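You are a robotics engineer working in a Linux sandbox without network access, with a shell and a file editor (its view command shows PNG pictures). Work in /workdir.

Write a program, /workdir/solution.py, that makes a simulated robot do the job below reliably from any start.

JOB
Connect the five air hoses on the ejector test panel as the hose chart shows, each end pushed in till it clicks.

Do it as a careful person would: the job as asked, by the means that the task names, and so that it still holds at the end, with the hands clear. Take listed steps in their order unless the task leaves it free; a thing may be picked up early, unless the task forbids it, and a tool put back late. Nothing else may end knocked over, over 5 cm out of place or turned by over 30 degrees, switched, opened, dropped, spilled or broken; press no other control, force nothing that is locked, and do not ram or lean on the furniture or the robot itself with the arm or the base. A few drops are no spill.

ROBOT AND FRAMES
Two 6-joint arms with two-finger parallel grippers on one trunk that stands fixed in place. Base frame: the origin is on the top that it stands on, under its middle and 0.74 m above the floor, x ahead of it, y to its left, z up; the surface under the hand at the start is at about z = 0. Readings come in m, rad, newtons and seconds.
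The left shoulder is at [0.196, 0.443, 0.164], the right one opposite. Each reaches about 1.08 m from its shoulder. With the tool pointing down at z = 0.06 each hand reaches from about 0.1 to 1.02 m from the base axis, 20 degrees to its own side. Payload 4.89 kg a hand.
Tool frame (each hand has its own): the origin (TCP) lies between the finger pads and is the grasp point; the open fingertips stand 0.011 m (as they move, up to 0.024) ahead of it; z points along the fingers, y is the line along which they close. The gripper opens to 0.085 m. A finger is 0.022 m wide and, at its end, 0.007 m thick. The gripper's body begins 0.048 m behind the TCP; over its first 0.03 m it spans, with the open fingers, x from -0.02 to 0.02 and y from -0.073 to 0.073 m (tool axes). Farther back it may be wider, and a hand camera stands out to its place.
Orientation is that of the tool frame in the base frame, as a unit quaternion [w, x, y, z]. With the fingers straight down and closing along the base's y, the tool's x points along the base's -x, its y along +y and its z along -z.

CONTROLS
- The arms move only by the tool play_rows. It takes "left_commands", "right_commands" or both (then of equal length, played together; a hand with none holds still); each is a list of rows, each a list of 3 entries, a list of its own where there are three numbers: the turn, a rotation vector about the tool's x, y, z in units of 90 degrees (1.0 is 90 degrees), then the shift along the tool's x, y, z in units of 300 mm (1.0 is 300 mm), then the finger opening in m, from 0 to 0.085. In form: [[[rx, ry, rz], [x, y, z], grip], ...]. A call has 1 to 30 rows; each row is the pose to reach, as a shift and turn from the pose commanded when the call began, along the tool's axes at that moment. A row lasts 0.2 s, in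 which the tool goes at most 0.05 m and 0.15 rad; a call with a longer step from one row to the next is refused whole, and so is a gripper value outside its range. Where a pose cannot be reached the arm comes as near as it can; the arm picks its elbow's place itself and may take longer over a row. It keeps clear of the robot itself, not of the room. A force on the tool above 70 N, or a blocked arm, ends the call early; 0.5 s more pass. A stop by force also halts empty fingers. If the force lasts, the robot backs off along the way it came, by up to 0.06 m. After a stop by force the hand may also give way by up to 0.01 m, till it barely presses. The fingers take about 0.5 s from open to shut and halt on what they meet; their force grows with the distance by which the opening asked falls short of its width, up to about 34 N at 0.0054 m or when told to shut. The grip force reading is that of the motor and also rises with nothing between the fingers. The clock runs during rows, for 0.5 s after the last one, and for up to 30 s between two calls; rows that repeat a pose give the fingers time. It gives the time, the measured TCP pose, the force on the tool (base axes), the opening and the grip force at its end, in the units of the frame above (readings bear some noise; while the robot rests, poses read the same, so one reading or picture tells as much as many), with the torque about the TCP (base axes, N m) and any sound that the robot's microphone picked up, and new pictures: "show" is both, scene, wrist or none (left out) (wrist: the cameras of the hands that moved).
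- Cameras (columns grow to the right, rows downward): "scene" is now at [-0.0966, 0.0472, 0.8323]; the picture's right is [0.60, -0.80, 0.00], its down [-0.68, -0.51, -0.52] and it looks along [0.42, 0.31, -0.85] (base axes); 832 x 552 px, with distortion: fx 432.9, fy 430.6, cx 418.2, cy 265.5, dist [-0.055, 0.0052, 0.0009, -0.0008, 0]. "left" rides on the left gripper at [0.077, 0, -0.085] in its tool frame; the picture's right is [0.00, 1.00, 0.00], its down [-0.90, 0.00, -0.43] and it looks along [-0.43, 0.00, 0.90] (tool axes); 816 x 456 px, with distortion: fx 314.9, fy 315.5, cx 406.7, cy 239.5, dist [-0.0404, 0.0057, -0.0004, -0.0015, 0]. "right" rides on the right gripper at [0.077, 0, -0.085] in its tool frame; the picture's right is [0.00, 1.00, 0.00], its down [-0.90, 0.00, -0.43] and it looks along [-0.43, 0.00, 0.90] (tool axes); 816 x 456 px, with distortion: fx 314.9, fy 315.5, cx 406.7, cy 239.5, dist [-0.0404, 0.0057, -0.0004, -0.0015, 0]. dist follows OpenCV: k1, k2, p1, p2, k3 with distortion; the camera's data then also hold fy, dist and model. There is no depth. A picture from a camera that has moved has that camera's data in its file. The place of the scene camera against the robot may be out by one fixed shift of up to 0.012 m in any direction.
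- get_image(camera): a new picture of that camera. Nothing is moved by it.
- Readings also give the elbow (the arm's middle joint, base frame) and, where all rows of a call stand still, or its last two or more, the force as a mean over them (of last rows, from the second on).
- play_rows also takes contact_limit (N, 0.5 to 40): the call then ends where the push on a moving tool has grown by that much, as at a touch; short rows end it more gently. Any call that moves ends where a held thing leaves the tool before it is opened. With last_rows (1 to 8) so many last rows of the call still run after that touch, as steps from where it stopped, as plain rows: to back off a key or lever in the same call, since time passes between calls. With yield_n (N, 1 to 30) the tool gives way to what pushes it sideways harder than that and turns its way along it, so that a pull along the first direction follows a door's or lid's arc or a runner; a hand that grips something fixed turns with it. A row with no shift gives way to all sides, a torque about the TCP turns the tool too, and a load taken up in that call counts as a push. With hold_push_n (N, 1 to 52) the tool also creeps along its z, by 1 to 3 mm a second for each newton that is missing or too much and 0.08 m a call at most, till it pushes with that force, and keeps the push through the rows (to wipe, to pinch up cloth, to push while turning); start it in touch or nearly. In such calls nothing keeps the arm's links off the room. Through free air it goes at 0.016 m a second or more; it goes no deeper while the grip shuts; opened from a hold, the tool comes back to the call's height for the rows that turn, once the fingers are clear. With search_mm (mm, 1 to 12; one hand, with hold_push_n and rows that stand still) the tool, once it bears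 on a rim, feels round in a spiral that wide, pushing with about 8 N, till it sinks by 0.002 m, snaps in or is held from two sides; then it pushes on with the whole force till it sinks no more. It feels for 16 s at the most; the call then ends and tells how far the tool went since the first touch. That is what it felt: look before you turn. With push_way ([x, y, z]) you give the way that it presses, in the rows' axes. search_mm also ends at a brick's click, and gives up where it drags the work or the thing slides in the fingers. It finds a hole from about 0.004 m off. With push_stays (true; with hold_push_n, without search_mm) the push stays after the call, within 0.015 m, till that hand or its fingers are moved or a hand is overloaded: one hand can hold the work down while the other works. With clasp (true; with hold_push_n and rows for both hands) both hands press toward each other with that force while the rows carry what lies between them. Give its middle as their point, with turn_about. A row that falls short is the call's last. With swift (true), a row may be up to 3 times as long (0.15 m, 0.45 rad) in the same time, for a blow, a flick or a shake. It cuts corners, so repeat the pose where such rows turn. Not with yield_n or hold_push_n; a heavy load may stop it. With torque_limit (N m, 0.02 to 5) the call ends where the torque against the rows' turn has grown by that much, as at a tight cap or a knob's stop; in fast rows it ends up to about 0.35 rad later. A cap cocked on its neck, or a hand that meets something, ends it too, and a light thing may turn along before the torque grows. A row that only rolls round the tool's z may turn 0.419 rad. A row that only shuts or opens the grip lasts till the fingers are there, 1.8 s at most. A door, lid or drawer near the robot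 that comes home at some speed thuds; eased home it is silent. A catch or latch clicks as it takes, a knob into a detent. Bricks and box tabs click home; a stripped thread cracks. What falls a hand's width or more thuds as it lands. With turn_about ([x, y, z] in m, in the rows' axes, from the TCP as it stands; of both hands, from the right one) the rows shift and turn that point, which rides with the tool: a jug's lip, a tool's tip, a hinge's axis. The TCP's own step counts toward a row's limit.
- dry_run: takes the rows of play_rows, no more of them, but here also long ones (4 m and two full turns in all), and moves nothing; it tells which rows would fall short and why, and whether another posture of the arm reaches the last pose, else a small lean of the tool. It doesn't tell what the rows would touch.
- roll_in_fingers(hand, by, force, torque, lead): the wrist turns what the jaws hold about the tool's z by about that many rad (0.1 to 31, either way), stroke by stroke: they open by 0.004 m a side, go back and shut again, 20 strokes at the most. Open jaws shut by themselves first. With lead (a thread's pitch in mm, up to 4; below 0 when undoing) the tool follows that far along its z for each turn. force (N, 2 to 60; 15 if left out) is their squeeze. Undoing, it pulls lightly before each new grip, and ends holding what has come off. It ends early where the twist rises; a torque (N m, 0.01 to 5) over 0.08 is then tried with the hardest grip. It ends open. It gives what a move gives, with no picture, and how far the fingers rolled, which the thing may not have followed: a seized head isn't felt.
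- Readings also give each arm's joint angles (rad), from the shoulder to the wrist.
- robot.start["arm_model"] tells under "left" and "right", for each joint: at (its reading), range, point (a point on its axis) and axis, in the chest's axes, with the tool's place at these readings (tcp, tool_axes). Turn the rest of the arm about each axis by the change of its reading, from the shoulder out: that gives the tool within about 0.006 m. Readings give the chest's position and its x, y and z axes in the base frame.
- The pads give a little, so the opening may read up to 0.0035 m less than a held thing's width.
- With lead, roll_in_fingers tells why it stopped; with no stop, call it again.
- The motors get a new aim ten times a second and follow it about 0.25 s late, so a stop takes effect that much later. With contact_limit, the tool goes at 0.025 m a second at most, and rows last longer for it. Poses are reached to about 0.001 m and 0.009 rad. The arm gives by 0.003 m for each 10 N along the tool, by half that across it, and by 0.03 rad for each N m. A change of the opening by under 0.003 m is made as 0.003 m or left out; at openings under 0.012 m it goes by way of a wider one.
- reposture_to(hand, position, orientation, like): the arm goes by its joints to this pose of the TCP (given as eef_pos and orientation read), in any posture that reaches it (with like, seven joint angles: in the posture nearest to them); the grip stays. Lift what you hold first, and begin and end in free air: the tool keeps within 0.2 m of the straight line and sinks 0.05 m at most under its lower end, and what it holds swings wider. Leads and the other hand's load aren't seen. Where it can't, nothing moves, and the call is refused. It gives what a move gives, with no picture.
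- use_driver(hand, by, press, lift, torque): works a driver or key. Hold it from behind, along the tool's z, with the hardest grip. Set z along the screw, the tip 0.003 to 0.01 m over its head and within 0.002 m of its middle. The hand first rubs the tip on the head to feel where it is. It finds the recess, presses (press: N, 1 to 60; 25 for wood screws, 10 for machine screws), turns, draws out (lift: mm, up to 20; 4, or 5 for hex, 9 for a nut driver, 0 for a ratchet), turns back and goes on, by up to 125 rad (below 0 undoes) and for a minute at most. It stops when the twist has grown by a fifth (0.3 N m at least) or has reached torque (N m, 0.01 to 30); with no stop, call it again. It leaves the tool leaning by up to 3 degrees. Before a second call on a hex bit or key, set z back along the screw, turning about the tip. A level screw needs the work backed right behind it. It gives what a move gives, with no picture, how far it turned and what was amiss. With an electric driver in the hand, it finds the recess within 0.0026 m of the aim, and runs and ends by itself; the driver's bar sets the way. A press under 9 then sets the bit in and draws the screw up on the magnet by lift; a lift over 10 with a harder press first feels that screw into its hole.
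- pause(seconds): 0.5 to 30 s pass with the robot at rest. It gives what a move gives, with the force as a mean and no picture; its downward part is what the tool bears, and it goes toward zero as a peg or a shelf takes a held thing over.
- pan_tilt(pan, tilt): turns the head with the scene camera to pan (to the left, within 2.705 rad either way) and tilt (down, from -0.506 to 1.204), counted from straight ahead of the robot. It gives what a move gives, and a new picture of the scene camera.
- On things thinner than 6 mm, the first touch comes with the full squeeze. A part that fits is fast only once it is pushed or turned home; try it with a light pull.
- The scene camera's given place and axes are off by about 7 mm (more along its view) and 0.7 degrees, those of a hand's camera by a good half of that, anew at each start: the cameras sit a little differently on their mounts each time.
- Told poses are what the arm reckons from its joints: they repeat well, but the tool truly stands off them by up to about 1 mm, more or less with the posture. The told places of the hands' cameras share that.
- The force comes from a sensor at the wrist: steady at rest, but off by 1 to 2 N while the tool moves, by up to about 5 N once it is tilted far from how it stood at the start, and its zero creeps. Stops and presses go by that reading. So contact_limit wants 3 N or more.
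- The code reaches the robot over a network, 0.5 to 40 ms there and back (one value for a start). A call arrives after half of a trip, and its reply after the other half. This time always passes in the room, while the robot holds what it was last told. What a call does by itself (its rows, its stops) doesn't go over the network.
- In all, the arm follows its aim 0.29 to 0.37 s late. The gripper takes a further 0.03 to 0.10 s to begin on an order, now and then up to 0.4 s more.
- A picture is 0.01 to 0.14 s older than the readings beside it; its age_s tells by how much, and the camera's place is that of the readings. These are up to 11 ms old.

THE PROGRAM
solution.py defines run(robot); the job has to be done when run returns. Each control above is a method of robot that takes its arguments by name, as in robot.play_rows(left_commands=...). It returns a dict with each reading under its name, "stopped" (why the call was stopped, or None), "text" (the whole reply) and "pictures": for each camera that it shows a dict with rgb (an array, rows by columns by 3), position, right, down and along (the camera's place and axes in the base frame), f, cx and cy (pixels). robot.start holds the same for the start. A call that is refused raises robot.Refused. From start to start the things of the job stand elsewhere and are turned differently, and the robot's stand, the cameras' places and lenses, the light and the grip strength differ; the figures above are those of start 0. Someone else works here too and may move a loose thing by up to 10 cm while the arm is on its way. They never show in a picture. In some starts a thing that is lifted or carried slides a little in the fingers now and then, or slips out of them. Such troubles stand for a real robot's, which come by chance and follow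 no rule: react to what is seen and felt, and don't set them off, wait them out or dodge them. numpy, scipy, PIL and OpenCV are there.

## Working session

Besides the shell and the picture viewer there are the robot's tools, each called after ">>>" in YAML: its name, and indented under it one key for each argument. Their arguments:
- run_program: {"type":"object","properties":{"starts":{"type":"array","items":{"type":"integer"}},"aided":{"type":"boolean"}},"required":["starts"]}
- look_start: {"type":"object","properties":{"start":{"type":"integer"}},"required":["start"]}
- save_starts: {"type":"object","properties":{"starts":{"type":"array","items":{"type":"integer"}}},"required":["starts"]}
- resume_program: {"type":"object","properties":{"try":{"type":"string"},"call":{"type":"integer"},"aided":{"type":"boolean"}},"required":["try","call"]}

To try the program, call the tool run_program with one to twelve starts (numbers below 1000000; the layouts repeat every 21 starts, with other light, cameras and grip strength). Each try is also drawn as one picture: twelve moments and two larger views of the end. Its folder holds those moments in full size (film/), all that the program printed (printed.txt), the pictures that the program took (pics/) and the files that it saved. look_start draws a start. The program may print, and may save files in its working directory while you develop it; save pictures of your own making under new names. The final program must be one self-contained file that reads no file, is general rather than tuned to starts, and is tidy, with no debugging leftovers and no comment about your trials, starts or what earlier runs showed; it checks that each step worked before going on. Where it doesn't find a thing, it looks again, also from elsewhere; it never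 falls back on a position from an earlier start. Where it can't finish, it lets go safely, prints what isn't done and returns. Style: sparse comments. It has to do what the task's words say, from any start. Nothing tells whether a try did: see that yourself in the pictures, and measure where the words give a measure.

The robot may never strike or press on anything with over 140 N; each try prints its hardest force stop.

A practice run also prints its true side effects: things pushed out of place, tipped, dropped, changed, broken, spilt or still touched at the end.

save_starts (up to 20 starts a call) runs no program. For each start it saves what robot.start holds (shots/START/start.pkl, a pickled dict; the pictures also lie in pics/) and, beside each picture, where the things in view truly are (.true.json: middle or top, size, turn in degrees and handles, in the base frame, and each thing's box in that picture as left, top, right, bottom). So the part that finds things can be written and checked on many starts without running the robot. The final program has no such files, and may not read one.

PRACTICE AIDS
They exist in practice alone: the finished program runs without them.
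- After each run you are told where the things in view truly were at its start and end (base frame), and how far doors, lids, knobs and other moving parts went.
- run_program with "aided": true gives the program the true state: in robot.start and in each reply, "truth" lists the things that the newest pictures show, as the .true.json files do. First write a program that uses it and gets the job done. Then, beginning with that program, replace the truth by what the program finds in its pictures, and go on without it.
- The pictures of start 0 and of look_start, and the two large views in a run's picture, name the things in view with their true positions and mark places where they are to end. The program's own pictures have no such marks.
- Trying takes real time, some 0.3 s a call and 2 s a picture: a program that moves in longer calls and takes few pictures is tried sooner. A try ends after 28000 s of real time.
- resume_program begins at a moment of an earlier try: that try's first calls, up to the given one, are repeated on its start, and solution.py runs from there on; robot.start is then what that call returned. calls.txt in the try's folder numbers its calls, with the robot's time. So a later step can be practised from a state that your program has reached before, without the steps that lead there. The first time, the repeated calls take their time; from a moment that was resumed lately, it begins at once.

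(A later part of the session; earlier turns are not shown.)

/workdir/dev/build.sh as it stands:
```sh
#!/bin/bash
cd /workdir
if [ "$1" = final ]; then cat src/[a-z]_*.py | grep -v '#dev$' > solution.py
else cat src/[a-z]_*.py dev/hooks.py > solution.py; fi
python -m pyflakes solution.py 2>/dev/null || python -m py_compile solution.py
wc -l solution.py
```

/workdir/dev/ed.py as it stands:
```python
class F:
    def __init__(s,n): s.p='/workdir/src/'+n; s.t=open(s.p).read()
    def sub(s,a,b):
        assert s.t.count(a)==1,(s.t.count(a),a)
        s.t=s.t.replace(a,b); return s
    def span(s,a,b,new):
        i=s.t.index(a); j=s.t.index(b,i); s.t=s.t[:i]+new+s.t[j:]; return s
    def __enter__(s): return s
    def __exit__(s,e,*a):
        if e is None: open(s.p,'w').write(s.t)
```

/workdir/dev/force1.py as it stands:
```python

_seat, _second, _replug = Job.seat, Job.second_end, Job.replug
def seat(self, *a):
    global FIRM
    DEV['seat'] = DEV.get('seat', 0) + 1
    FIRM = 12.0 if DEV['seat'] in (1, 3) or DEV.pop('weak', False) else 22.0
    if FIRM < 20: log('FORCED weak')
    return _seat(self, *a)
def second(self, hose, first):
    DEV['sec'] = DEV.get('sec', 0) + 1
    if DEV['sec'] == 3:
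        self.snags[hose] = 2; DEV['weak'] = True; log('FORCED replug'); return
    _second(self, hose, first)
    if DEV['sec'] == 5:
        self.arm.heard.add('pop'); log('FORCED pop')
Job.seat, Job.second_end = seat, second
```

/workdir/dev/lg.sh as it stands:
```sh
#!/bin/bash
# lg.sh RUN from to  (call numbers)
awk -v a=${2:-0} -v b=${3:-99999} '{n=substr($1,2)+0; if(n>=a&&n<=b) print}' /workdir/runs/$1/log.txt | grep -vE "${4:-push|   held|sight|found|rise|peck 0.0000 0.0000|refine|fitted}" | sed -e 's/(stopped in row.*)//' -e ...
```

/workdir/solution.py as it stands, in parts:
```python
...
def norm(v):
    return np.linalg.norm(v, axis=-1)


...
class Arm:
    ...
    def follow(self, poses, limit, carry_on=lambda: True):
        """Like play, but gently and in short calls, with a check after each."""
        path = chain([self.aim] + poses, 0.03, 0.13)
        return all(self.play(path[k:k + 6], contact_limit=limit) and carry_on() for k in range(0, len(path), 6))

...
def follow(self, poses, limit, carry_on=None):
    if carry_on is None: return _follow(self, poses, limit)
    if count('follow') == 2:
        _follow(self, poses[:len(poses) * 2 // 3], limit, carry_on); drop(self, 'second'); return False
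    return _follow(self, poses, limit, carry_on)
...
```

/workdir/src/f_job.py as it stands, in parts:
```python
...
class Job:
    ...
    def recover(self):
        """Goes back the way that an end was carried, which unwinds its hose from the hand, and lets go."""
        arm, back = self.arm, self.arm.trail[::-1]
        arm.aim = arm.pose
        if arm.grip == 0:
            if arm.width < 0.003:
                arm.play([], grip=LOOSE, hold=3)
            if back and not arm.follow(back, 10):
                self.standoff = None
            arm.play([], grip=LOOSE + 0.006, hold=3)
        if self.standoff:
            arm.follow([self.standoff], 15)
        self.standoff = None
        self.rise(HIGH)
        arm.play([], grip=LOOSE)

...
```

>>> run_program:
  starts: [2101,2102,2113,2117]
  aided: true

```text
start 2101: the program ran to its end; ended at 1379 s after 701 calls; force stops 0; side effects: none; picture: runs/063_start2101/film.png
truly, at the start (base frame, m): black hose middle [0.263, 0.656, 0.005]; black hose end middle [0.151, 0.582, 0.007], turned 123.0 degrees; black hose end middle [0.379, 0.723, 0.008], turned 120.0 degrees; blue hose middle [0.267, 0.654, 0.007]; blue hose end middle [0.158, 0.731, 0.006], turned -126.0 degrees; blue hose end middle [0.386, 0.59, 0.006], turned -117.0 degrees; yellow hose middle [0.343, 0.68, 0.009]; yellow hose end middle [0.214, 0.716, 0.007], turned -110.0 degrees; yellow hose end middle [0.475, 0.655, 0.006], turned -101.0 degrees; blue hose middle [0.499, 0.121, 0.004]; blue hose end middle [0.365, 0.121, 0.006], turned -89.0 degrees; blue hose end middle [0.633, 0.129, 0.006], turned -88.0 degrees; yellow hose middle [0.29, 0.132, 0.004]; yellow hose end middle [0.165, 0.18, 0.007], turned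 -109.0 degrees; yellow hose end middle [0.417, 0.089, 0.007], turned -109.0 degrees; yellow cloth middle [0.344, -0.187, 0.021], its own corners [[0.382, -0.146, 0.055], [0.292, -0.112, 0.03], [0.294, -0.246, 0.005], [0.382, -0.28, 0.014]], 29% lying open
truly, at the end (base frame, m): black hose middle [0.386, 0.445, 0.144]; black hose end middle [0.393, 0.488, 0.073], turned -67.0 degrees; black hose end middle [0.371, 0.402, 0.069], turned 148.0 degrees; blue hose middle [0.341, 0.326, 0.137]; blue hose end middle [0.345, 0.267, 0.065], turned -88.0 degrees; blue hose end middle [0.32, 0.378, 0.07], turned 109.0 degrees; yellow hose middle [0.278, 0.322, 0.136]; yellow hose end middle [0.271, 0.379, 0.069], turned -172.0 degrees; yellow hose end middle [0.274, 0.268, 0.063], turned 30.0 degrees; blue hose middle [0.331, 0.484, 0.137]; blue hose end middle [0.32, 0.426, 0.07], turned 59.0 degrees; blue hose end middle [0.345, 0.537, 0.064], turned -76.0 degrees; yellow hose middle [0.273, 0.482, 0.137]; yellow hose end middle [0.27, 0.426, 0.069], turned 64.0 degrees; yellow hose end middle [0.275, 0.538, 0.064], turned -55.0 degrees; yellow cloth middle [0.344, -0.187, 0.021], its own corners [[0.382, -0.146, 0.055], [0.292, -0.112, 0.03], [0.294, -0.246, 0.005], [0.382, -0.28, 0.014]], 29% lying open
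the end slipped out of the fingers
the yellow end clicked in 1B
the yellow end clicked in LEFT BACK
the yellow end clicked in RIGHT BACK
the end slipped out of the fingers
the yellow end clicked in 2B
the blue end clicked in RIGHT OUT
the end slipped out of the fingers
the blue end clicked in 2A
the blue end clicked in 1A
the blue end clicked in LEFT OUT
the black end clicked in AIR
the black end clicked in P
all five hoses are connected

start 2102: the program ran to its end; ended at 1500 s after 775 calls; force stops 0; side effects: none; picture: runs/063_start2102/film.png
truly, at the start (base frame, m): black hose middle [0.301, 0.689, 0.007]; black hose end middle [0.203, 0.598, 0.007], turned -41.0 degrees; black hose end middle [0.395, 0.786, 0.007], turned -51.0 degrees; blue hose middle [0.444, 0.633, 0.004]; blue hose end middle [0.311, 0.61, 0.006], turned -79.0 degrees; blue hose end middle [0.575, 0.662, 0.006], turned -79.0 degrees; yellow hose middle [0.342, 0.694, 0.004]; yellow hose end middle [0.21, 0.721, 0.007], turned -100.0 degrees; yellow hose end middle [0.474, 0.675, 0.007], turned -99.0 degrees; blue hose middle [0.406, 0.098, 0.004]; blue hose end middle [0.277, 0.136, 0.006], turned -105.0 degrees; blue hose end middle [0.536, 0.067, 0.006], turned -105.0 degrees; yellow hose middle [0.276, 0.198, 0.004]; yellow hose end middle [0.142, 0.199, 0.007], turned -89.0 degrees; yellow hose end middle [0.41, 0.202, 0.007], turned -89.0 degrees; hose chart middle [0.642, 0.402, 0.133], turned -90.0 degrees
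truly, at the end (base frame, m): black hose middle [0.384, 0.445, 0.145]; black hose end middle [0.369, 0.403, 0.07], turned -65.0 degrees; black hose end middle [0.394, 0.487, 0.073], turned -115.0 degrees; blue hose middle [0.332, 0.48, 0.137]; blue hose end middle [0.345, 0.538, 0.064], turned 87.0 degrees; blue hose end middle [0.32, 0.426, 0.07], turned -138.0 degrees; yellow hose middle [0.271, 0.481, 0.137]; yellow hose end middle [0.27, 0.426, 0.069], turned 72.0 degrees; yellow hose end middle [0.275, 0.538, 0.064], turned -72.0 degrees; blue hose middle [0.338, 0.325, 0.136]; blue hose end middle [0.345, 0.267, 0.063], turned -28.0 degrees; blue hose end middle [0.321, 0.379, 0.07], turned -118.0 degrees; yellow hose middle [0.279, 0.322, 0.136]; yellow hose end middle [0.274, 0.267, 0.064], turned -48.0 degrees; yellow hose end middle [0.27, 0.379, 0.069], turned -44.0 degrees; yellow cloth middle [0.344, -0.187, 0.021], its own corners [[0.382, -0.146, 0.055], [0.292, -0.112, 0.03], [0.294, -0.246, 0.005], [0.382, -0.28, 0.014]], 29% lying open
the end slipped out of the fingers
the yellow end clicked in 1B
the yellow end clicked in LEFT BACK
the yellow end clicked in RIGHT BACK
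the end slipped out of the fingers
the yellow end clicked in 2B
the blue end clicked in 2A
the end slipped out of the fingers
the blue end clicked in 1A
the blue end clicked in LEFT OUT
the blue end clicked in RIGHT OUT
the blue end clicked in 2A
the black end clicked in P
the black end clicked in AIR
all five hoses are connected

start 2113: the program ran to its end; ended at 1440 s after 741 calls; force stops 0; side effects: none; picture: runs/063_start2113/film.png
truly, at the start (base frame, m): black hose middle [0.282, 0.698, 0.004]; black hose end middle [0.147, 0.696, 0.007], turned -88.0 degrees; black hose end middle [0.416, 0.705, 0.007], turned -88.0 degrees; blue hose middle [0.364, 0.61, 0.004]; blue hose end middle [0.232, 0.637, 0.006], turned -100.0 degrees; blue hose end middle [0.496, 0.59, 0.006], turned -100.0 degrees; yellow hose middle [0.425, 0.686, 0.004]; yellow hose end middle [0.298, 0.643, 0.007], turned -70.0 degrees; yellow hose end middle [0.551, 0.734, 0.007], turned -70.0 degrees; blue hose middle [0.444, 0.139, 0.004]; blue hose end middle [0.31, 0.13, 0.007], turned -87.0 degrees; blue hose end middle [0.576, 0.164, 0.007], turned -78.0 degrees; yellow hose middle [0.386, 0.142, 0.007]; yellow hose end middle [0.253, 0.158, 0.006], turned -94.0 degrees; yellow hose end middle [0.519, 0.125, 0.007], turned -100.0 degrees; yellow cloth middle [0.344, -0.187, 0.021], its own corners [[0.382, -0.146, 0.055], [0.292, -0.112, 0.03], [0.294, -0.246, 0.005], [0.382, -0.28, 0.014]], 29% lying open
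truly, at the end (base frame, m): black hose middle [0.381, 0.444, 0.145]; black hose end middle [0.369, 0.402, 0.07], turned 25.0 degrees; black hose end middle [0.393, 0.488, 0.074], turned -86.0 degrees; blue hose middle [0.328, 0.321, 0.137]; blue hose end middle [0.32, 0.379, 0.069], turned 149.0 degrees; blue hose end middle [0.345, 0.268, 0.063], turned -151.0 degrees; yellow hose middle [0.267, 0.337, 0.121]; yellow hose end middle [0.275, 0.268, 0.064], turned -76.0 degrees; yellow hose end middle [0.27, 0.378, 0.07], turned 112.0 degrees; blue hose middle [0.334, 0.483, 0.136]; blue hose end middle [0.344, 0.537, 0.063], turned -8.0 degrees; blue hose end middle [0.321, 0.426, 0.069], turned -161.0 degrees; yellow hose middle [0.273, 0.482, 0.137]; yellow hose end middle [0.27, 0.426, 0.069], turned 59.0 degrees; yellow hose end middle [0.275, 0.538, 0.064], turned -52.0 degrees; yellow cloth middle [0.344, -0.187, 0.021], its own corners [[0.382, -0.146, 0.055], [0.292, -0.112, 0.03], [0.294, -0.246, 0.005], [0.382, -0.28, 0.014]], 29% lying open
the end slipped out of the fingers
the yellow end clicked in 1B
the yellow end clicked in LEFT BACK
the yellow end clicked in RIGHT BACK
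the end slipped out of the fingers
the yellow end clicked in 2B
the blue end clicked in 2A
the end slipped out of the fingers
the blue end clicked in RIGHT OUT
the blue end clicked in LEFT OUT
the blue end clicked in 1A
the black end clicked in P
the black end clicked in AIR
all five hoses are connected

start 2117: the program ran to its end; ended at 718 s after 339 calls; force stops 0; side effects: none; picture: runs/063_start2117/film.png
truly, at the start (base frame, m): black hose middle [0.384, 0.683, 0.004]; black hose end middle [0.25, 0.697, 0.007], turned -95.0 degrees; black hose end middle [0.518, 0.676, 0.007], turned -94.0 degrees; blue hose middle [0.318, 0.552, 0.004]; blue hose end middle [0.184, 0.56, 0.006], turned -92.0 degrees; blue hose end middle [0.453, 0.55, 0.006], turned -92.0 degrees; yellow hose middle [0.32, 0.657, 0.004]; yellow hose end middle [0.189, 0.683, 0.007], turned -100.0 degrees; yellow hose end middle [0.453, 0.637, 0.007], turned -100.0 degrees; blue hose middle [0.355, 0.039, 0.004]; blue hose end middle [0.222, 0.02, 0.006], turned -81.0 degrees; blue hose end middle [0.487, 0.064, 0.006], turned -81.0 degrees; yellow hose middle [0.351, 0.146, 0.004]; yellow hose end middle [0.219, 0.12, 0.007], turned -78.0 degrees; yellow hose end middle [0.482, 0.176, 0.007], turned -78.0 degrees; yellow cloth middle [0.344, -0.237, 0.021], its own corners [[0.382, -0.196, 0.055], [0.292, -0.162, 0.03], [0.294, -0.296, 0.005], [0.382, -0.33, 0.014]], 29% lying open
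truly, at the end (base frame, m): black hose middle [0.384, 0.683, 0.004]; black hose end middle [0.25, 0.697, 0.007], turned -95.0 degrees; black hose end middle [0.518, 0.676, 0.007], turned -94.0 degrees; blue hose middle [0.318, 0.551, 0.004]; blue hose end middle [0.453, 0.549, 0.007], turned -92.0 degrees; yellow hose middle [0.415, 0.321, 0.013]; yellow hose end middle [0.448, 0.451, 0.007], turned 170.0 degrees; yellow hose end middle [0.365, 0.198, 0.017], turned 148.0 degrees; blue hose middle [0.355, 0.039, 0.004]; blue hose end middle [0.222, 0.02, 0.006], turned -81.0 degrees; blue hose end middle [0.487, 0.064, 0.006], turned -81.0 degrees; yellow hose middle [0.272, 0.431, 0.137]; yellow hose end middle [0.27, 0.376, 0.069], turned 37.0 degrees; yellow hose end middle [0.275, 0.487, 0.064], turned -55.0 degrees; yellow cloth middle [0.344, -0.237, 0.021], its own corners [[0.382, -0.196, 0.055], [0.292, -0.162, 0.03], [0.294, -0.296, 0.005], [0.382, -0.33, 0.014]], 29% lying open; hose chart middle [0.642, 0.353, 0.133], turned -90.0 degrees
the end slipped out of the fingers
the yellow end clicked in 1B
the yellow end clicked in LEFT BACK
no yellow hose was found within reach
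no yellow hose was found within reach
no yellow hose was found within reach
no yellow hose was found within reach
no yellow hose was found within reach
no yellow hose was found within reach
no yellow hose was found within reach
not done: the blue hose from 1A to LEFT OUT
not done: the blue hose from 2A to RIGHT OUT
not done: the yellow hose from 2B to RIGHT BACK
not done: the black hose from P to AIR
```

```bash
cd /workdir; dev/lg.sh 063_start2117 0 260 "push|   held|sight|rise|peck|refine|fitted|carry" | head -70; dev/lg.sh 063_start2102 0 9999 | grep -E "STEP|SETBACK|inspect|FORCED|press|heard" | cut -c1-150 | head -80
```

```text
[10 20s p5] ROOM [ 0.0014 -0.0037 -0.0136  0.0051  0.005   0.0001] [0.37   0.3521 0.0001] 0.0002
[12 24s p6] CHART ((blue, (1A, LEFT OUT)), (blue, (2A, RIGHT OUT)), (yellow, (1B, LEFT BACK)), (yellow, (2B, RIGHT BACK)), (black, (P, AIR)))
[13 26s p6] STEP (yellow, (1B, LEFT BACK)) () 0
[20 45s p9]   found [0.4538 0.6362 0.0066] [ 0.9827 -0.1854  0.    ] err [ 0.8 -0.8 -0.4] yaw -11/-100.0 tilt 90.0/90
[20 45s p9]   found [0.1884 0.6832 0.0066] [-0.9837  0.1799 -0.    ] err [-0.6  0.2 -0.4] yaw 170/-100.0 tilt 90.0/90
[24 52s p11]   grip 0.5700 [0.4357 0.6396 0.0237] lean 0.6100 depth 0.0057 skew 0.0000 roll [0.     0.0002 1.    ] back [0.     0.0002 1.    ]
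[26 56s p12]   standoff [0.4537 0.6365 0.0067] [ 0.9855 -0.1695 -0.0071] (0.9815, 0.8889, 0.8727) err [ 0.7 -0.5 -0.3] yaw -10/-100.0 tilt 89.6/90
[29 62s p12]   closed 0.0127 36.0000 [-1.39 -2.71  0.91] [ 0.      0.     -0.0001]
[29 62s p12]   hold ([-0.0038  0.      0.0249], 0.6065)
[34 91s p13] FORCED drop turning place
[35 93s p13]       !! None (heard: thud, thud) [0.459 0.286 0.367] F [-0.9  -0.78  0.05] M [ 0.09 -0.12  0.07]
[40 100s p15]   flop 0.0000 now None None best (1B, 8) 0.6951
[42 109s p15] SETBACK the end slipped out of the fingers
[71 183s p15] STEP (yellow, (1B, LEFT BACK)) () 1
[77 191s p18]   partner 1.0000 [0.3661 0.1973 0.0189] [-0.5317 -0.8459  0.0415] err [ 1.1 -0.7  1.9] yaw -122/148.0 tilt 92.4/90
[77 191s p18]   partner 0.7778 [0.4794 0.1803 0.0069] [0.944 0.316 0.095] err [-2.6  4.3 -0.1] yaw 19/-78.0 tilt 95.5/90
[77 191s p18]   partner 1.0000 [0.4489 0.4504 0.0113] [0.1551 0.9875 0.0279] err [ 0.9 -0.6  4.3] yaw 81/170.0 tilt 91.6/89
[77 191s p18]   found [0.4478 0.4514 0.0072] [ 0.1552  0.9863 -0.0567] err [-0.2  0.4  0.2] yaw 81/170.0 tilt 86.7/89
[77 191s p18]   found [0.2184 0.1191 0.0066] [-0.9762 -0.2168 -0.    ] err [-0.6 -0.9 -0.4] yaw -167/-78.0 tilt 90.0/90
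[77 191s p18]   found [0.3645 0.1971 0.0164] [-0.5335 -0.8456 -0.0171] err [-0.5 -0.9 -0.6] yaw -122/148.0 tilt 89.0/90
[81 202s p20]   grip 0.7211 [0.2356 0.1231 0.0257] lean 0.7850 depth 0.0057 skew 0.0000 roll [ 0.     -0.0002  1.    ] back [ 0.     -0.0002  1.    ]
[83 206s p21]   standoff [0.2186 0.1194 0.0065] [-0.9771 -0.2127  0.0064] (1.0000, 0.9444, 0.9818) err [-0.4 -0.6 -0.5] yaw -168/-78.0 tilt 90.4/90
[87 212s p21]   closed 0.0127 36.2000 [ 1.62  2.02 -0.38] [0.     0.0001 0.0001]
[87 212s p21]   hold ([-0.0016  0.      0.0255], 0.7865)
[95 243s p24]   flop -48.0000 now None None best (1B, 13) 0.7627
[101 256s p26]   flop -46.0000 now (1B, 13) 0.7900 best (1B, 13) 0.7900
[105 262s p28]   seat 1B way -50.0000 mouth-port [-0.3072 -0.115   0.1535]
[121 284s p28]       !! None (heard: snap) [0.2824 0.3616 0.0851] F [ 2.17 -0.74  8.98] M [0.02 0.23 0.18]
[125 293s p28] STEP (yellow, (1B, LEFT BACK)) (1B) 0
[131 303s p31]   traced 1.0000 [0.2917 0.5387 0.0132] [ 0.1378  0.4795 -0.8667] err [ 1.7  1.7 -3.8] yaw 74/-51.0 tilt 29.9/26
[131 303s p31]   plan second 0.4225 out 82.6366 0.1615
[135 311s p33]   plan second 0.4410 out 82.7690 0.1622
[135 311s p33]   grip 0.1287 [0.2911 0.5412 0.0389] lean 0.6100 depth 0.0095 skew 0.0000 roll [0.1466 0.8957 0.4199] back [0.1466 0.8957 0.4199]
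[137 313s p34]   standoff [0.2905 0.537  0.0161] [ 0.0622  0.4122 -0.909 ] (0.9423, 0.8846, 0.9273) err [ 0.5 -0.  -0.9] yaw 81/-51.0 tilt 24.6/26
[141 320s p34]   closed 0.0127 35.9000 [-0.08  0.48  0.32] [0.     0.0001 0.    ]
[141 320s p34]   hold ([-0.0003  0.      0.0228], 0.6090)
[148 329s p37]   seat LEFT BACK way 80.0000 mouth-port [-0.4417  0.0837 -0.0741]
[163 349s p37]       !! None (heard: snap) [0.2772 0.4999 0.082 ] F [1.24 3.75 9.44] M [-0.18 -0.16  0.13]
[173 366s p40]   traced 1.0000 [0.2717 0.3748 0.065 ] [ 0.0392  0.0545 -0.9977] err [ 1.7 -1.2 -4. ] yaw 54/37.0 tilt 3.8/3
[173 366s p40] STEP (yellow, (2B, RIGHT BACK)) () 0
[179 376s p43]   partner 0.1111 [0.4985 0.4306 0.0092] [ 0.4892  0.8716 -0.0312] no truth
[179 376s p43]   found [0.3643 0.1965 0.0171] [-0.5348 -0.845  -0.005 ] err [-0.7 -1.5  0.1] yaw -122/148.0 tilt 89.7/90
[191 404s p49]   found [0.4481 0.4512 0.0074] [ 0.1424  0.9879 -0.0616] err [0.1 0.2 0.4] yaw 82/170.0 tilt 86.5/89
[191 404s p49]   found [0.3647 0.197  0.0166] [-0.5336 -0.8456 -0.0164] err [-0.3 -1.  -0.4] yaw -122/148.0 tilt 89.1/90
[191 404s p49] SETBACK no yellow hose was found within reach
[192 406s p49] STEP (yellow, (2B, RIGHT BACK)) () 1
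[198 418s p52]   partner 0.4444 [0.4701 0.4409 0.0053] [ 0.4595  0.8872 -0.0406] err [ 22.1 -10.1  -1.7] yaw 63/170.0 tilt 87.7/89
[198 418s p52]   found [0.3647 0.1964 0.0176] [-0.548  -0.8348 -0.0536] err [-0.3 -1.6  0.6] yaw -123/148.0 tilt 86.9/90
[210 450s p58]   found [0.4477 0.4509 0.0066] [ 0.153   0.9882 -0.    ] err [-0.3 -0.1 -0.4] yaw 81/170.0 tilt 90.0/89
[210 450s p58]   found [0.3646 0.1969 0.0174] [-0.4817 -0.8101 -0.3343] err [-0.4 -1.1  0.4] yaw -121/148.0 tilt 70.5/90
[210 450s p58] SETBACK no yellow hose was found within reach
[211 452s p58] STEP (yellow, (2B, RIGHT BACK)) () 2
[217 465s p61]   partner 0.1481 [0.4586 0.4471 0.0115] [0.3534 0.9353 0.0189] err [10.6 -3.9  4.5] yaw 69/170.0 tilt 91.1/89
[217 465s p61]   found [0.3644 0.1964 0.0172] [-0.5316 -0.8469  0.0104] err [-0.6 -1.6  0.2] yaw -122/148.0 tilt 90.6/90
[229 497s p67]   found [0.4479 0.4509 0.0071] [ 0.1505  0.9868 -0.0595] err [-0.1 -0.1  0.1] yaw 81/170.0 tilt 86.6/89
[229 497s p67]   found [0.3648 0.1968 0.0164] [-0.499  -0.8281 -0.2555] err [-0.2 -1.2 -0.6] yaw -121/148.0 tilt 75.2/90
[229 497s p67] SETBACK no yellow hose was found within reach
[236 506s p70]   inspect 1B 0 [0.   0.25] err [-0.   0.1  0.1] yaw -180/37.0 tilt 0.0/3
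[236 506s p70]   inspect LEFT BACK 0 [0.  0.5] err [-0.   0.1 -0.9] yaw -180/-55.0 tilt 0.0/1
[236 506s p70] STEP (yellow, (2B, RIGHT BACK)) () 3
[242 515s p73]   partner 0.0741 [0.4783 0.4405 0.0137] [ 0.4014  0.9158 -0.011 ] no truth
[242 515s p73]   found [0.3643 0.1962 0.0168] [-0.538  -0.8428 -0.0149] err [-0.7 -1.8 -0.2] yaw -123/148.0 tilt 89.1/90
[255 549s p79]   found [0.3646 0.1966 0.0165] [-0.5309 -0.8474 -0.0062] err [-0.4 -1.4 -0.5] yaw -122/148.0 tilt 89.6/90
[255 549s p79]   found [0.4478 0.4519 0.0073] [ 0.1221  0.9888 -0.0864] err [-0.2  0.9  0.3] yaw 83/170.0 tilt 85.0/89
[255 549s p79] SETBACK no yellow hose was found within reach
[13 24s p6] STEP (yellow, (1B, LEFT BACK)) () 0
[34 86s p13] FORCED drop turning place
[35 88s p13]       !! None (heard: thud, thud) [0.4557 0.3309 0.3668] F [-1.73 -0.28  0.03] M [ 0.09 -0.22  0.02]
[42 103s p15] SETBACK the end slipped out of the fingers
[70 175s p15] STEP (yellow, (1B, LEFT BACK)) () 1
[118 273s p28]       !! None (heard: snap) [0.2885 0.42   0.0872] F [2.12 1.9  9.86] M [-0.01  0.24  0.11]
[122 282s p28] STEP (yellow, (1B, LEFT BACK)) (1B) 0
[161 338s p37]       !! None (heard: snap) [0.2726 0.5502 0.082 ] F [-0.3   0.05 11.25] M [-0.05 -0.22  0.09]
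[171 359s p40] STEP (yellow, (2B, RIGHT BACK)) () 0
[220 449s p53]       !! None (heard: snap) [0.262  0.2572 0.0814] F [-1.63  0.8  10.65] M [-0.12 -0.19 -0.16]
[224 458s p53] STEP (yellow, (2B, RIGHT BACK)) (RIGHT BACK) 0
[244 489s p60] FORCED drop second
[246 494s p60] SETBACK the end slipped out of the fingers
[254 514s p60] STEP (yellow, (2B, RIGHT BACK)) (RIGHT BACK) 1
[296 581s p69]       !! None (heard: snap) [0.2842 0.3786 0.0865] F [ 2.36  0.04 11.27] M [-0.21  0.16  0.19]
[306 599s p72] STEP (blue, (1A, LEFT OUT)) () 0
[357 706s p85]       !! None (heard: snap) [0.3256 0.3945 0.088 ] F [ 0.18  1.07 11.76] M [-0.06 -0.07  0.09]
[361 715s p85] STEP (blue, (2A, RIGHT OUT)) (2A) 0
[383 757s p92] FORCED drop over port
[386 762s p92] SETBACK the end slipped out of the fingers
[392 777s p92]       !! None (heard: pop, thud) [0.4422 0.273  0.0648] F [-0.39  1.75  1.22] M [-0.24 -0.07  0.03]
[402 797s p96]   inspect 1B 0 [0.  0.5] err [ 0.3  0.5 -0. ] yaw -180/72.0 tilt 0.0/3
[402 797s p96]   inspect LEFT BACK 0 [0.   0.75] err [ 0.5 -0.5 -1. ] yaw -180/-72.0 tilt 0.0/0
[402 797s p96]   inspect RIGHT BACK 0 [1.  1.5] err [ 1.1  0.5 -1. ] yaw -180/-49.0 tilt 0.0/3
[402 797s p96]   inspect 2B 0 [0.   1.25] err [ 0.2 -0.5 -0. ] yaw -180/-45.0 tilt 0.0/1
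[402 797s p96]   inspect 2A 4 [0. 0.] no truth
[402 797s p96] STEP (blue, (1A, LEFT OUT)) () 0
[431 876s p103] STEP (blue, (1A, LEFT OUT)) () 0
[490 1000s p119]       !! None (heard: snap) [0.3334 0.4152 0.0878] F [ 1.28  1.4  10.72] M [-0.2   0.13  0.19]
[494 1010s p119] STEP (blue, (1A, LEFT OUT)) (1A) 0
[533 1062s p128]       !! None (heard: snap) [0.3588 0.535  0.0819] F [ 1.4   0.17 13.95] M [-0.22  0.05  0.17]
[543 1081s p131] STEP (blue, (2A, RIGHT OUT)) () 1
[595 1179s p144]       !! None (heard: snap) [0.336  0.2527 0.0803] F [-1.15  1.67 10.62] M [-0.22 -0.23 -0.24]
[599 1188s p144] STEP (blue, (2A, RIGHT OUT)) (RIGHT OUT) 0
[641 1255s p153]       !! None (heard: snap) [0.3338 0.3788 0.087 ] F [ 0.51  2.81 11.53] M [-0.18  0.14  0.2 ]
[657 1285s p159] STEP (black, (P, AIR)) () 0
[706 1385s p172]       !! None (heard: snap) [0.3804 0.4202 0.0843] F [-2.23  2.45 11.59] M [0.1  0.05 0.06]
[710 1396s p172] STEP (black, (P, AIR)) (P) 0
[754 1466s p181]       !! None (heard: snap) [0.4049 0.4898 0.0917] F [ 0.6   2.31 10.38] M [-0.14  0.1   0.16]
[772 1497s p188]   inspect 1B 0 [0. 0.] err [ 0.3  0.5 -0. ] yaw -180/72.0 tilt 0.0/3
[772 1497s p188]   inspect LEFT BACK 0 [0.75 0.75] err [ 0.5 -0.5 -1. ] yaw -180/-72.0 tilt 0.0/0
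[772 1497s p188]   inspect RIGHT BACK 0 [1.25 1.25] err [ 1.1  0.5 -1. ] yaw -180/-48.0 tilt 0.0/4
[772 1497s p188]   inspect 2B 0 [0.5 0.5] err [ 0.2 -0.5 -0. ] yaw -180/-44.0 tilt 0.0/3
[772 1497s p188]   inspect 1A 0 [0. 0.] err [ 0.3  0.4 -1. ] yaw -180/-138.0 tilt 0.0/2
[772 1497s p188]   inspect LEFT OUT 0 [1.5  2.25] err [ 0.5 -0.6 -1. ] yaw -180/87.0 tilt 0.0/4
[772 1497s p188]   inspect RIGHT OUT 0 [0.   0.25] err [ 0.1  0.4 -0. ] yaw -180/-28.0 tilt 0.0/1
[772 1497s p188]   inspect 2A 0 [0. 0.] err [-0.8 -0.6 -1. ] yaw -180/-118.0 tilt 0.0/5
[772 1497s p188]   inspect P 0 [0.  2.5] err [ 1.3 -0.6 -1. ] yaw -180/-65.0 tilt 0.0/5
[772 1497s p188]   inspect AIR 0 [0. 0.] err [-0.6  0.3  0.5] yaw -180/-115.0 tilt 0.0/3
```

View /workdir/runs/063_start2117/film.png

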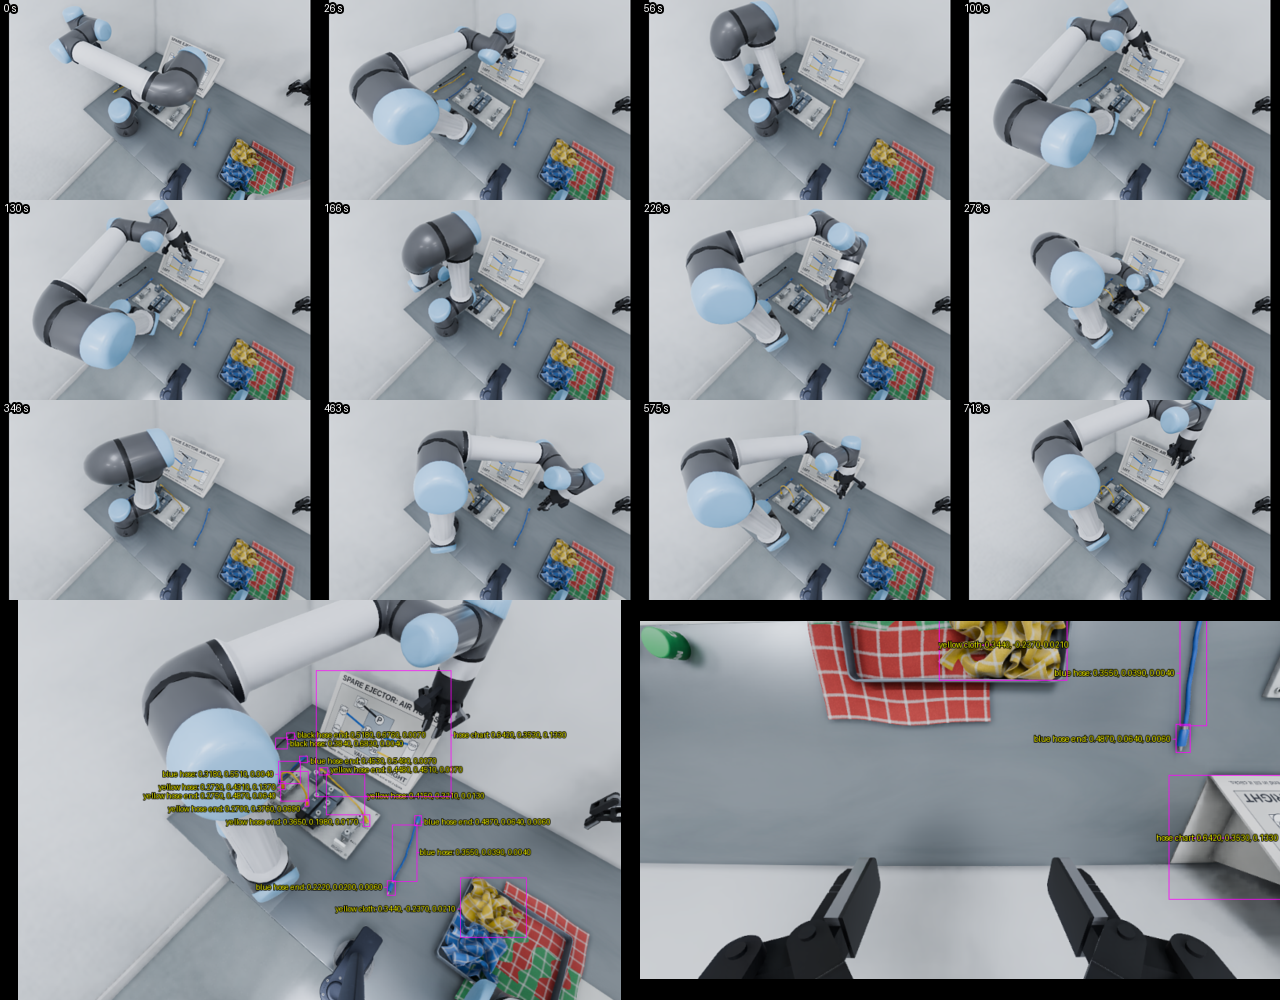

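```bash
cd /workdir/dev; cat > /tmp/e.py <<'E'
from ed import F
with F('f_job.py') as f:
    f.sub("if back and not arm.follow(back, 10):","if back and not arm.follow(back, 6, lambda: norm(arm.load) < 6):")
E
PYTHONPATH=. python /tmp/e.py; cd ..; dev/build.sh; cat dev/force1.py >> solution.py
```

```text
1970 solution.py
```

>>> run_program:
  starts: [2103,2116,2118]
  aided: true

```text
start 2103: the program ran to its end; ended at 2131 s after 1068 calls; force stops 0; side effects: none; picture: runs/064_start2103/film.png
truly, at the start (base frame, m): black hose middle [0.262, 0.686, 0.005]; black hose end middle [0.13, 0.66, 0.006], turned -79.0 degrees; black hose end middle [0.393, 0.714, 0.007], turned -81.0 degrees; blue hose middle [0.361, 0.635, 0.004]; blue hose end middle [0.227, 0.633, 0.006], turned -88.0 degrees; blue hose end middle [0.495, 0.643, 0.006], turned -88.0 degrees; yellow hose middle [0.362, 0.707, 0.004]; yellow hose end middle [0.229, 0.728, 0.006], turned -100.0 degrees; yellow hose end middle [0.495, 0.7, 0.006], turned -92.0 degrees; blue hose middle [0.285, 0.148, 0.004]; blue hose end middle [0.155, 0.18, 0.006], turned -104.0 degrees; blue hose end middle [0.418, 0.129, 0.006], turned -98.0 degrees; yellow hose middle [0.338, 0.161, 0.007]; yellow hose end middle [0.204, 0.151, 0.007], turned 90.0 degrees; yellow hose end middle [0.472, 0.166, 0.007], turned 93.0 degrees; yellow cloth middle [0.344, -0.187, 0.021], its own corners [[0.382, -0.146, 0.055], [0.292, -0.112, 0.03], [0.294, -0.246, 0.005], [0.382, -0.28, 0.014]], 29% lying open
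truly, at the end (base frame, m): black hose middle [0.386, 0.445, 0.144]; black hose end middle [0.393, 0.488, 0.073], turned -66.0 degrees; black hose end middle [0.37, 0.402, 0.07], turned 118.0 degrees; blue hose middle [0.334, 0.323, 0.136]; blue hose end middle [0.345, 0.268, 0.063], turned 65.0 degrees; blue hose end middle [0.319, 0.379, 0.07], turned -22.0 degrees; yellow hose middle [0.276, 0.48, 0.135]; yellow hose end middle [0.27, 0.426, 0.07], turned -16.0 degrees; yellow hose end middle [0.275, 0.538, 0.063], turned -58.0 degrees; blue hose middle [0.332, 0.481, 0.136]; blue hose end middle [0.344, 0.537, 0.063], turned -9.0 degrees; blue hose end middle [0.321, 0.426, 0.07], turned -143.0 degrees; yellow hose middle [0.276, 0.326, 0.136]; yellow hose end middle [0.271, 0.378, 0.069], turned 94.0 degrees; yellow hose end middle [0.274, 0.268, 0.063], turned 9.0 degrees; yellow cloth middle [0.344, -0.187, 0.021], its own corners [[0.382, -0.146, 0.055], [0.292, -0.112, 0.03], [0.294, -0.246, 0.005], [0.382, -0.28, 0.014]], 29% lying open
the yellow end did not click in 2B
the yellow end clicked in 1B
the yellow end did not click in LEFT BACK
the yellow end clicked in LEFT BACK
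the yellow end clicked in 2B
the yellow end did not click in RIGHT BACK
the yellow end clicked in RIGHT BACK
the free end of the hose in RIGHT BACK cannot be brought to 2B
the yellow end clicked in RIGHT BACK
the free end of the hose in RIGHT BACK cannot be brought to 2B
the yellow end clicked in 2B
the free end of the hose in 2B cannot be brought to RIGHT BACK
the yellow end clicked in RIGHT BACK
the fingers met something on their way to the yellow end
the yellow end clicked in 2B
the blue end clicked in 2A
the blue end clicked in RIGHT OUT
the blue end clicked in LEFT OUT
the blue end clicked in 1A
the black end clicked in AIR
the black end clicked in P
all five hoses are connected

start 2116: the program ran to its end; ended at 2062 s after 1025 calls; force stops 0; side effects: none; picture: runs/064_start2116/film.png
truly, at the start (base frame, m): black hose middle [0.468, 0.693, 0.004]; black hose end middle [0.334, 0.688, 0.007], turned -88.0 degrees; black hose end middle [0.601, 0.712, 0.007], turned -81.0 degrees; blue hose middle [0.27, 0.645, 0.004]; blue hose end middle [0.142, 0.684, 0.007], turned -104.0 degrees; blue hose end middle [0.4, 0.609, 0.007], turned -109.0 degrees; yellow hose middle [0.398, 0.707, 0.004]; yellow hose end middle [0.265, 0.691, 0.006], turned -84.0 degrees; yellow hose end middle [0.529, 0.736, 0.006], turned -77.0 degrees; blue hose middle [0.325, 0.101, 0.004]; blue hose end middle [0.196, 0.065, 0.006], turned -73.0 degrees; blue hose end middle [0.453, 0.144, 0.006], turned -73.0 degrees; yellow hose middle [0.378, 0.187, 0.004]; yellow hose end middle [0.248, 0.155, 0.007], turned -75.0 degrees; yellow hose end middle [0.507, 0.225, 0.007], turned -75.0 degrees; yellow cloth middle [0.344, -0.187, 0.021], its own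 corners [[0.382, -0.146, 0.055], [0.292, -0.112, 0.03], [0.294, -0.246, 0.005], [0.382, -0.28, 0.014]], 29% lying open
truly, at the end (base frame, m): black hose middle [0.382, 0.442, 0.144]; black hose end middle [0.37, 0.403, 0.069], turned 57.0 degrees; black hose end middle [0.393, 0.488, 0.073], turned -41.0 degrees; blue hose middle [0.336, 0.32, 0.137]; blue hose end middle [0.344, 0.267, 0.063], turned -73.0 degrees; blue hose end middle [0.32, 0.378, 0.07], turned 25.0 degrees; yellow hose middle [0.278, 0.321, 0.137]; yellow hose end middle [0.274, 0.268, 0.064], turned -168.0 degrees; yellow hose end middle [0.271, 0.378, 0.069], turned -10.0 degrees; blue hose middle [0.332, 0.482, 0.136]; blue hose end middle [0.344, 0.537, 0.063], turned -7.0 degrees; blue hose end middle [0.321, 0.426, 0.069], turned -135.0 degrees; yellow hose middle [0.264, 0.482, 0.135]; yellow hose end middle [0.275, 0.537, 0.063], turned 166.0 degrees; yellow hose end middle [0.271, 0.426, 0.069], turned -101.0 degrees; yellow cloth middle [0.344, -0.187, 0.021], its own corners [[0.382, -0.146, 0.055], [0.292, -0.112, 0.03], [0.294, -0.246, 0.005], [0.382, -0.28, 0.014]], 29% lying open
the yellow end did not click in 2B
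the yellow end clicked in RIGHT BACK
the yellow end did not click in 2B
the yellow end clicked in 2B
the yellow end clicked in 1B
the yellow end did not click in LEFT BACK
the yellow end clicked in LEFT BACK
the free end of the hose in LEFT BACK cannot be brought to 1B
the yellow end clicked in 1B
the yellow end clicked in LEFT BACK
the blue end clicked in RIGHT OUT
the blue end clicked in 2A
the blue end clicked in LEFT OUT
the blue end clicked in 1A
the black end clicked in AIR
the black end clicked in P
all five hoses are connected

start 2118: the program ran to its end; ended at 1875 s after 962 calls; force stops 0; side effects: none; picture: runs/064_start2118/film.png
truly, at the start (base frame, m): black hose middle [0.453, 0.71, 0.004]; black hose end middle [0.319, 0.721, 0.007], turned -93.0 degrees; black hose end middle [0.587, 0.705, 0.007], turned -93.0 degrees; blue hose middle [0.292, 0.641, 0.008]; blue hose end middle [0.163, 0.681, 0.006], turned -105.0 degrees; blue hose end middle [0.422, 0.607, 0.006], turned -106.0 degrees; yellow hose middle [0.301, 0.621, 0.004]; yellow hose end middle [0.175, 0.574, 0.007], turned -71.0 degrees; yellow hose end middle [0.42, 0.682, 0.007], turned -62.0 degrees; blue hose middle [0.29, 0.169, 0.004]; blue hose end middle [0.158, 0.143, 0.006], turned -79.0 degrees; blue hose end middle [0.42, 0.203, 0.006], turned -77.0 degrees; yellow hose middle [0.391, 0.151, 0.006]; yellow hose end middle [0.26, 0.184, 0.007], turned -103.0 degrees; yellow hose end middle [0.522, 0.124, 0.006], turned -102.0 degrees; yellow cloth middle [0.344, -0.187, 0.021], its own corners [[0.382, -0.146, 0.055], [0.292, -0.112, 0.03], [0.294, -0.246, 0.005], [0.382, -0.28, 0.014]], 29% lying open
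truly, at the end (base frame, m): black hose middle [0.386, 0.443, 0.144]; black hose end middle [0.37, 0.403, 0.069], turned 178.0 degrees; black hose end middle [0.394, 0.487, 0.074], turned -54.0 degrees; blue hose middle [0.33, 0.322, 0.137]; blue hose end middle [0.32, 0.379, 0.069], turned 149.0 degrees; blue hose end middle [0.345, 0.268, 0.063], turned -153.0 degrees; yellow hose middle [0.272, 0.488, 0.135]; yellow hose end middle [0.275, 0.538, 0.063], turned -144.0 degrees; yellow hose end middle [0.27, 0.426, 0.069], turned 130.0 degrees; blue hose middle [0.333, 0.482, 0.136]; blue hose end middle [0.344, 0.538, 0.063], turned -13.0 degrees; blue hose end middle [0.321, 0.427, 0.069], turned -138.0 degrees; yellow hose middle [0.262, 0.342, 0.116]; yellow hose end middle [0.275, 0.269, 0.063], turned -172.0 degrees; yellow hose end middle [0.271, 0.379, 0.07], turned -166.0 degrees; yellow cloth middle [0.344, -0.187, 0.021], its own corners [[0.382, -0.146, 0.055], [0.292, -0.112, 0.03], [0.294, -0.246, 0.005], [0.382, -0.28, 0.014]], 29% lying open
the yellow end did not click in 2B
the yellow end clicked in 1B
the yellow end did not click in LEFT BACK
the yellow end clicked in LEFT BACK
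the yellow end clicked in RIGHT BACK
the yellow end did not click in RIGHT BACK
the yellow end clicked in RIGHT BACK
the yellow end clicked in 2B
the blue end clicked in 2A
the blue end clicked in RIGHT OUT
the blue end clicked in LEFT OUT
the blue end clicked in 1A
the black end clicked in P
the black end clicked in AIR
all five hoses are connected
```

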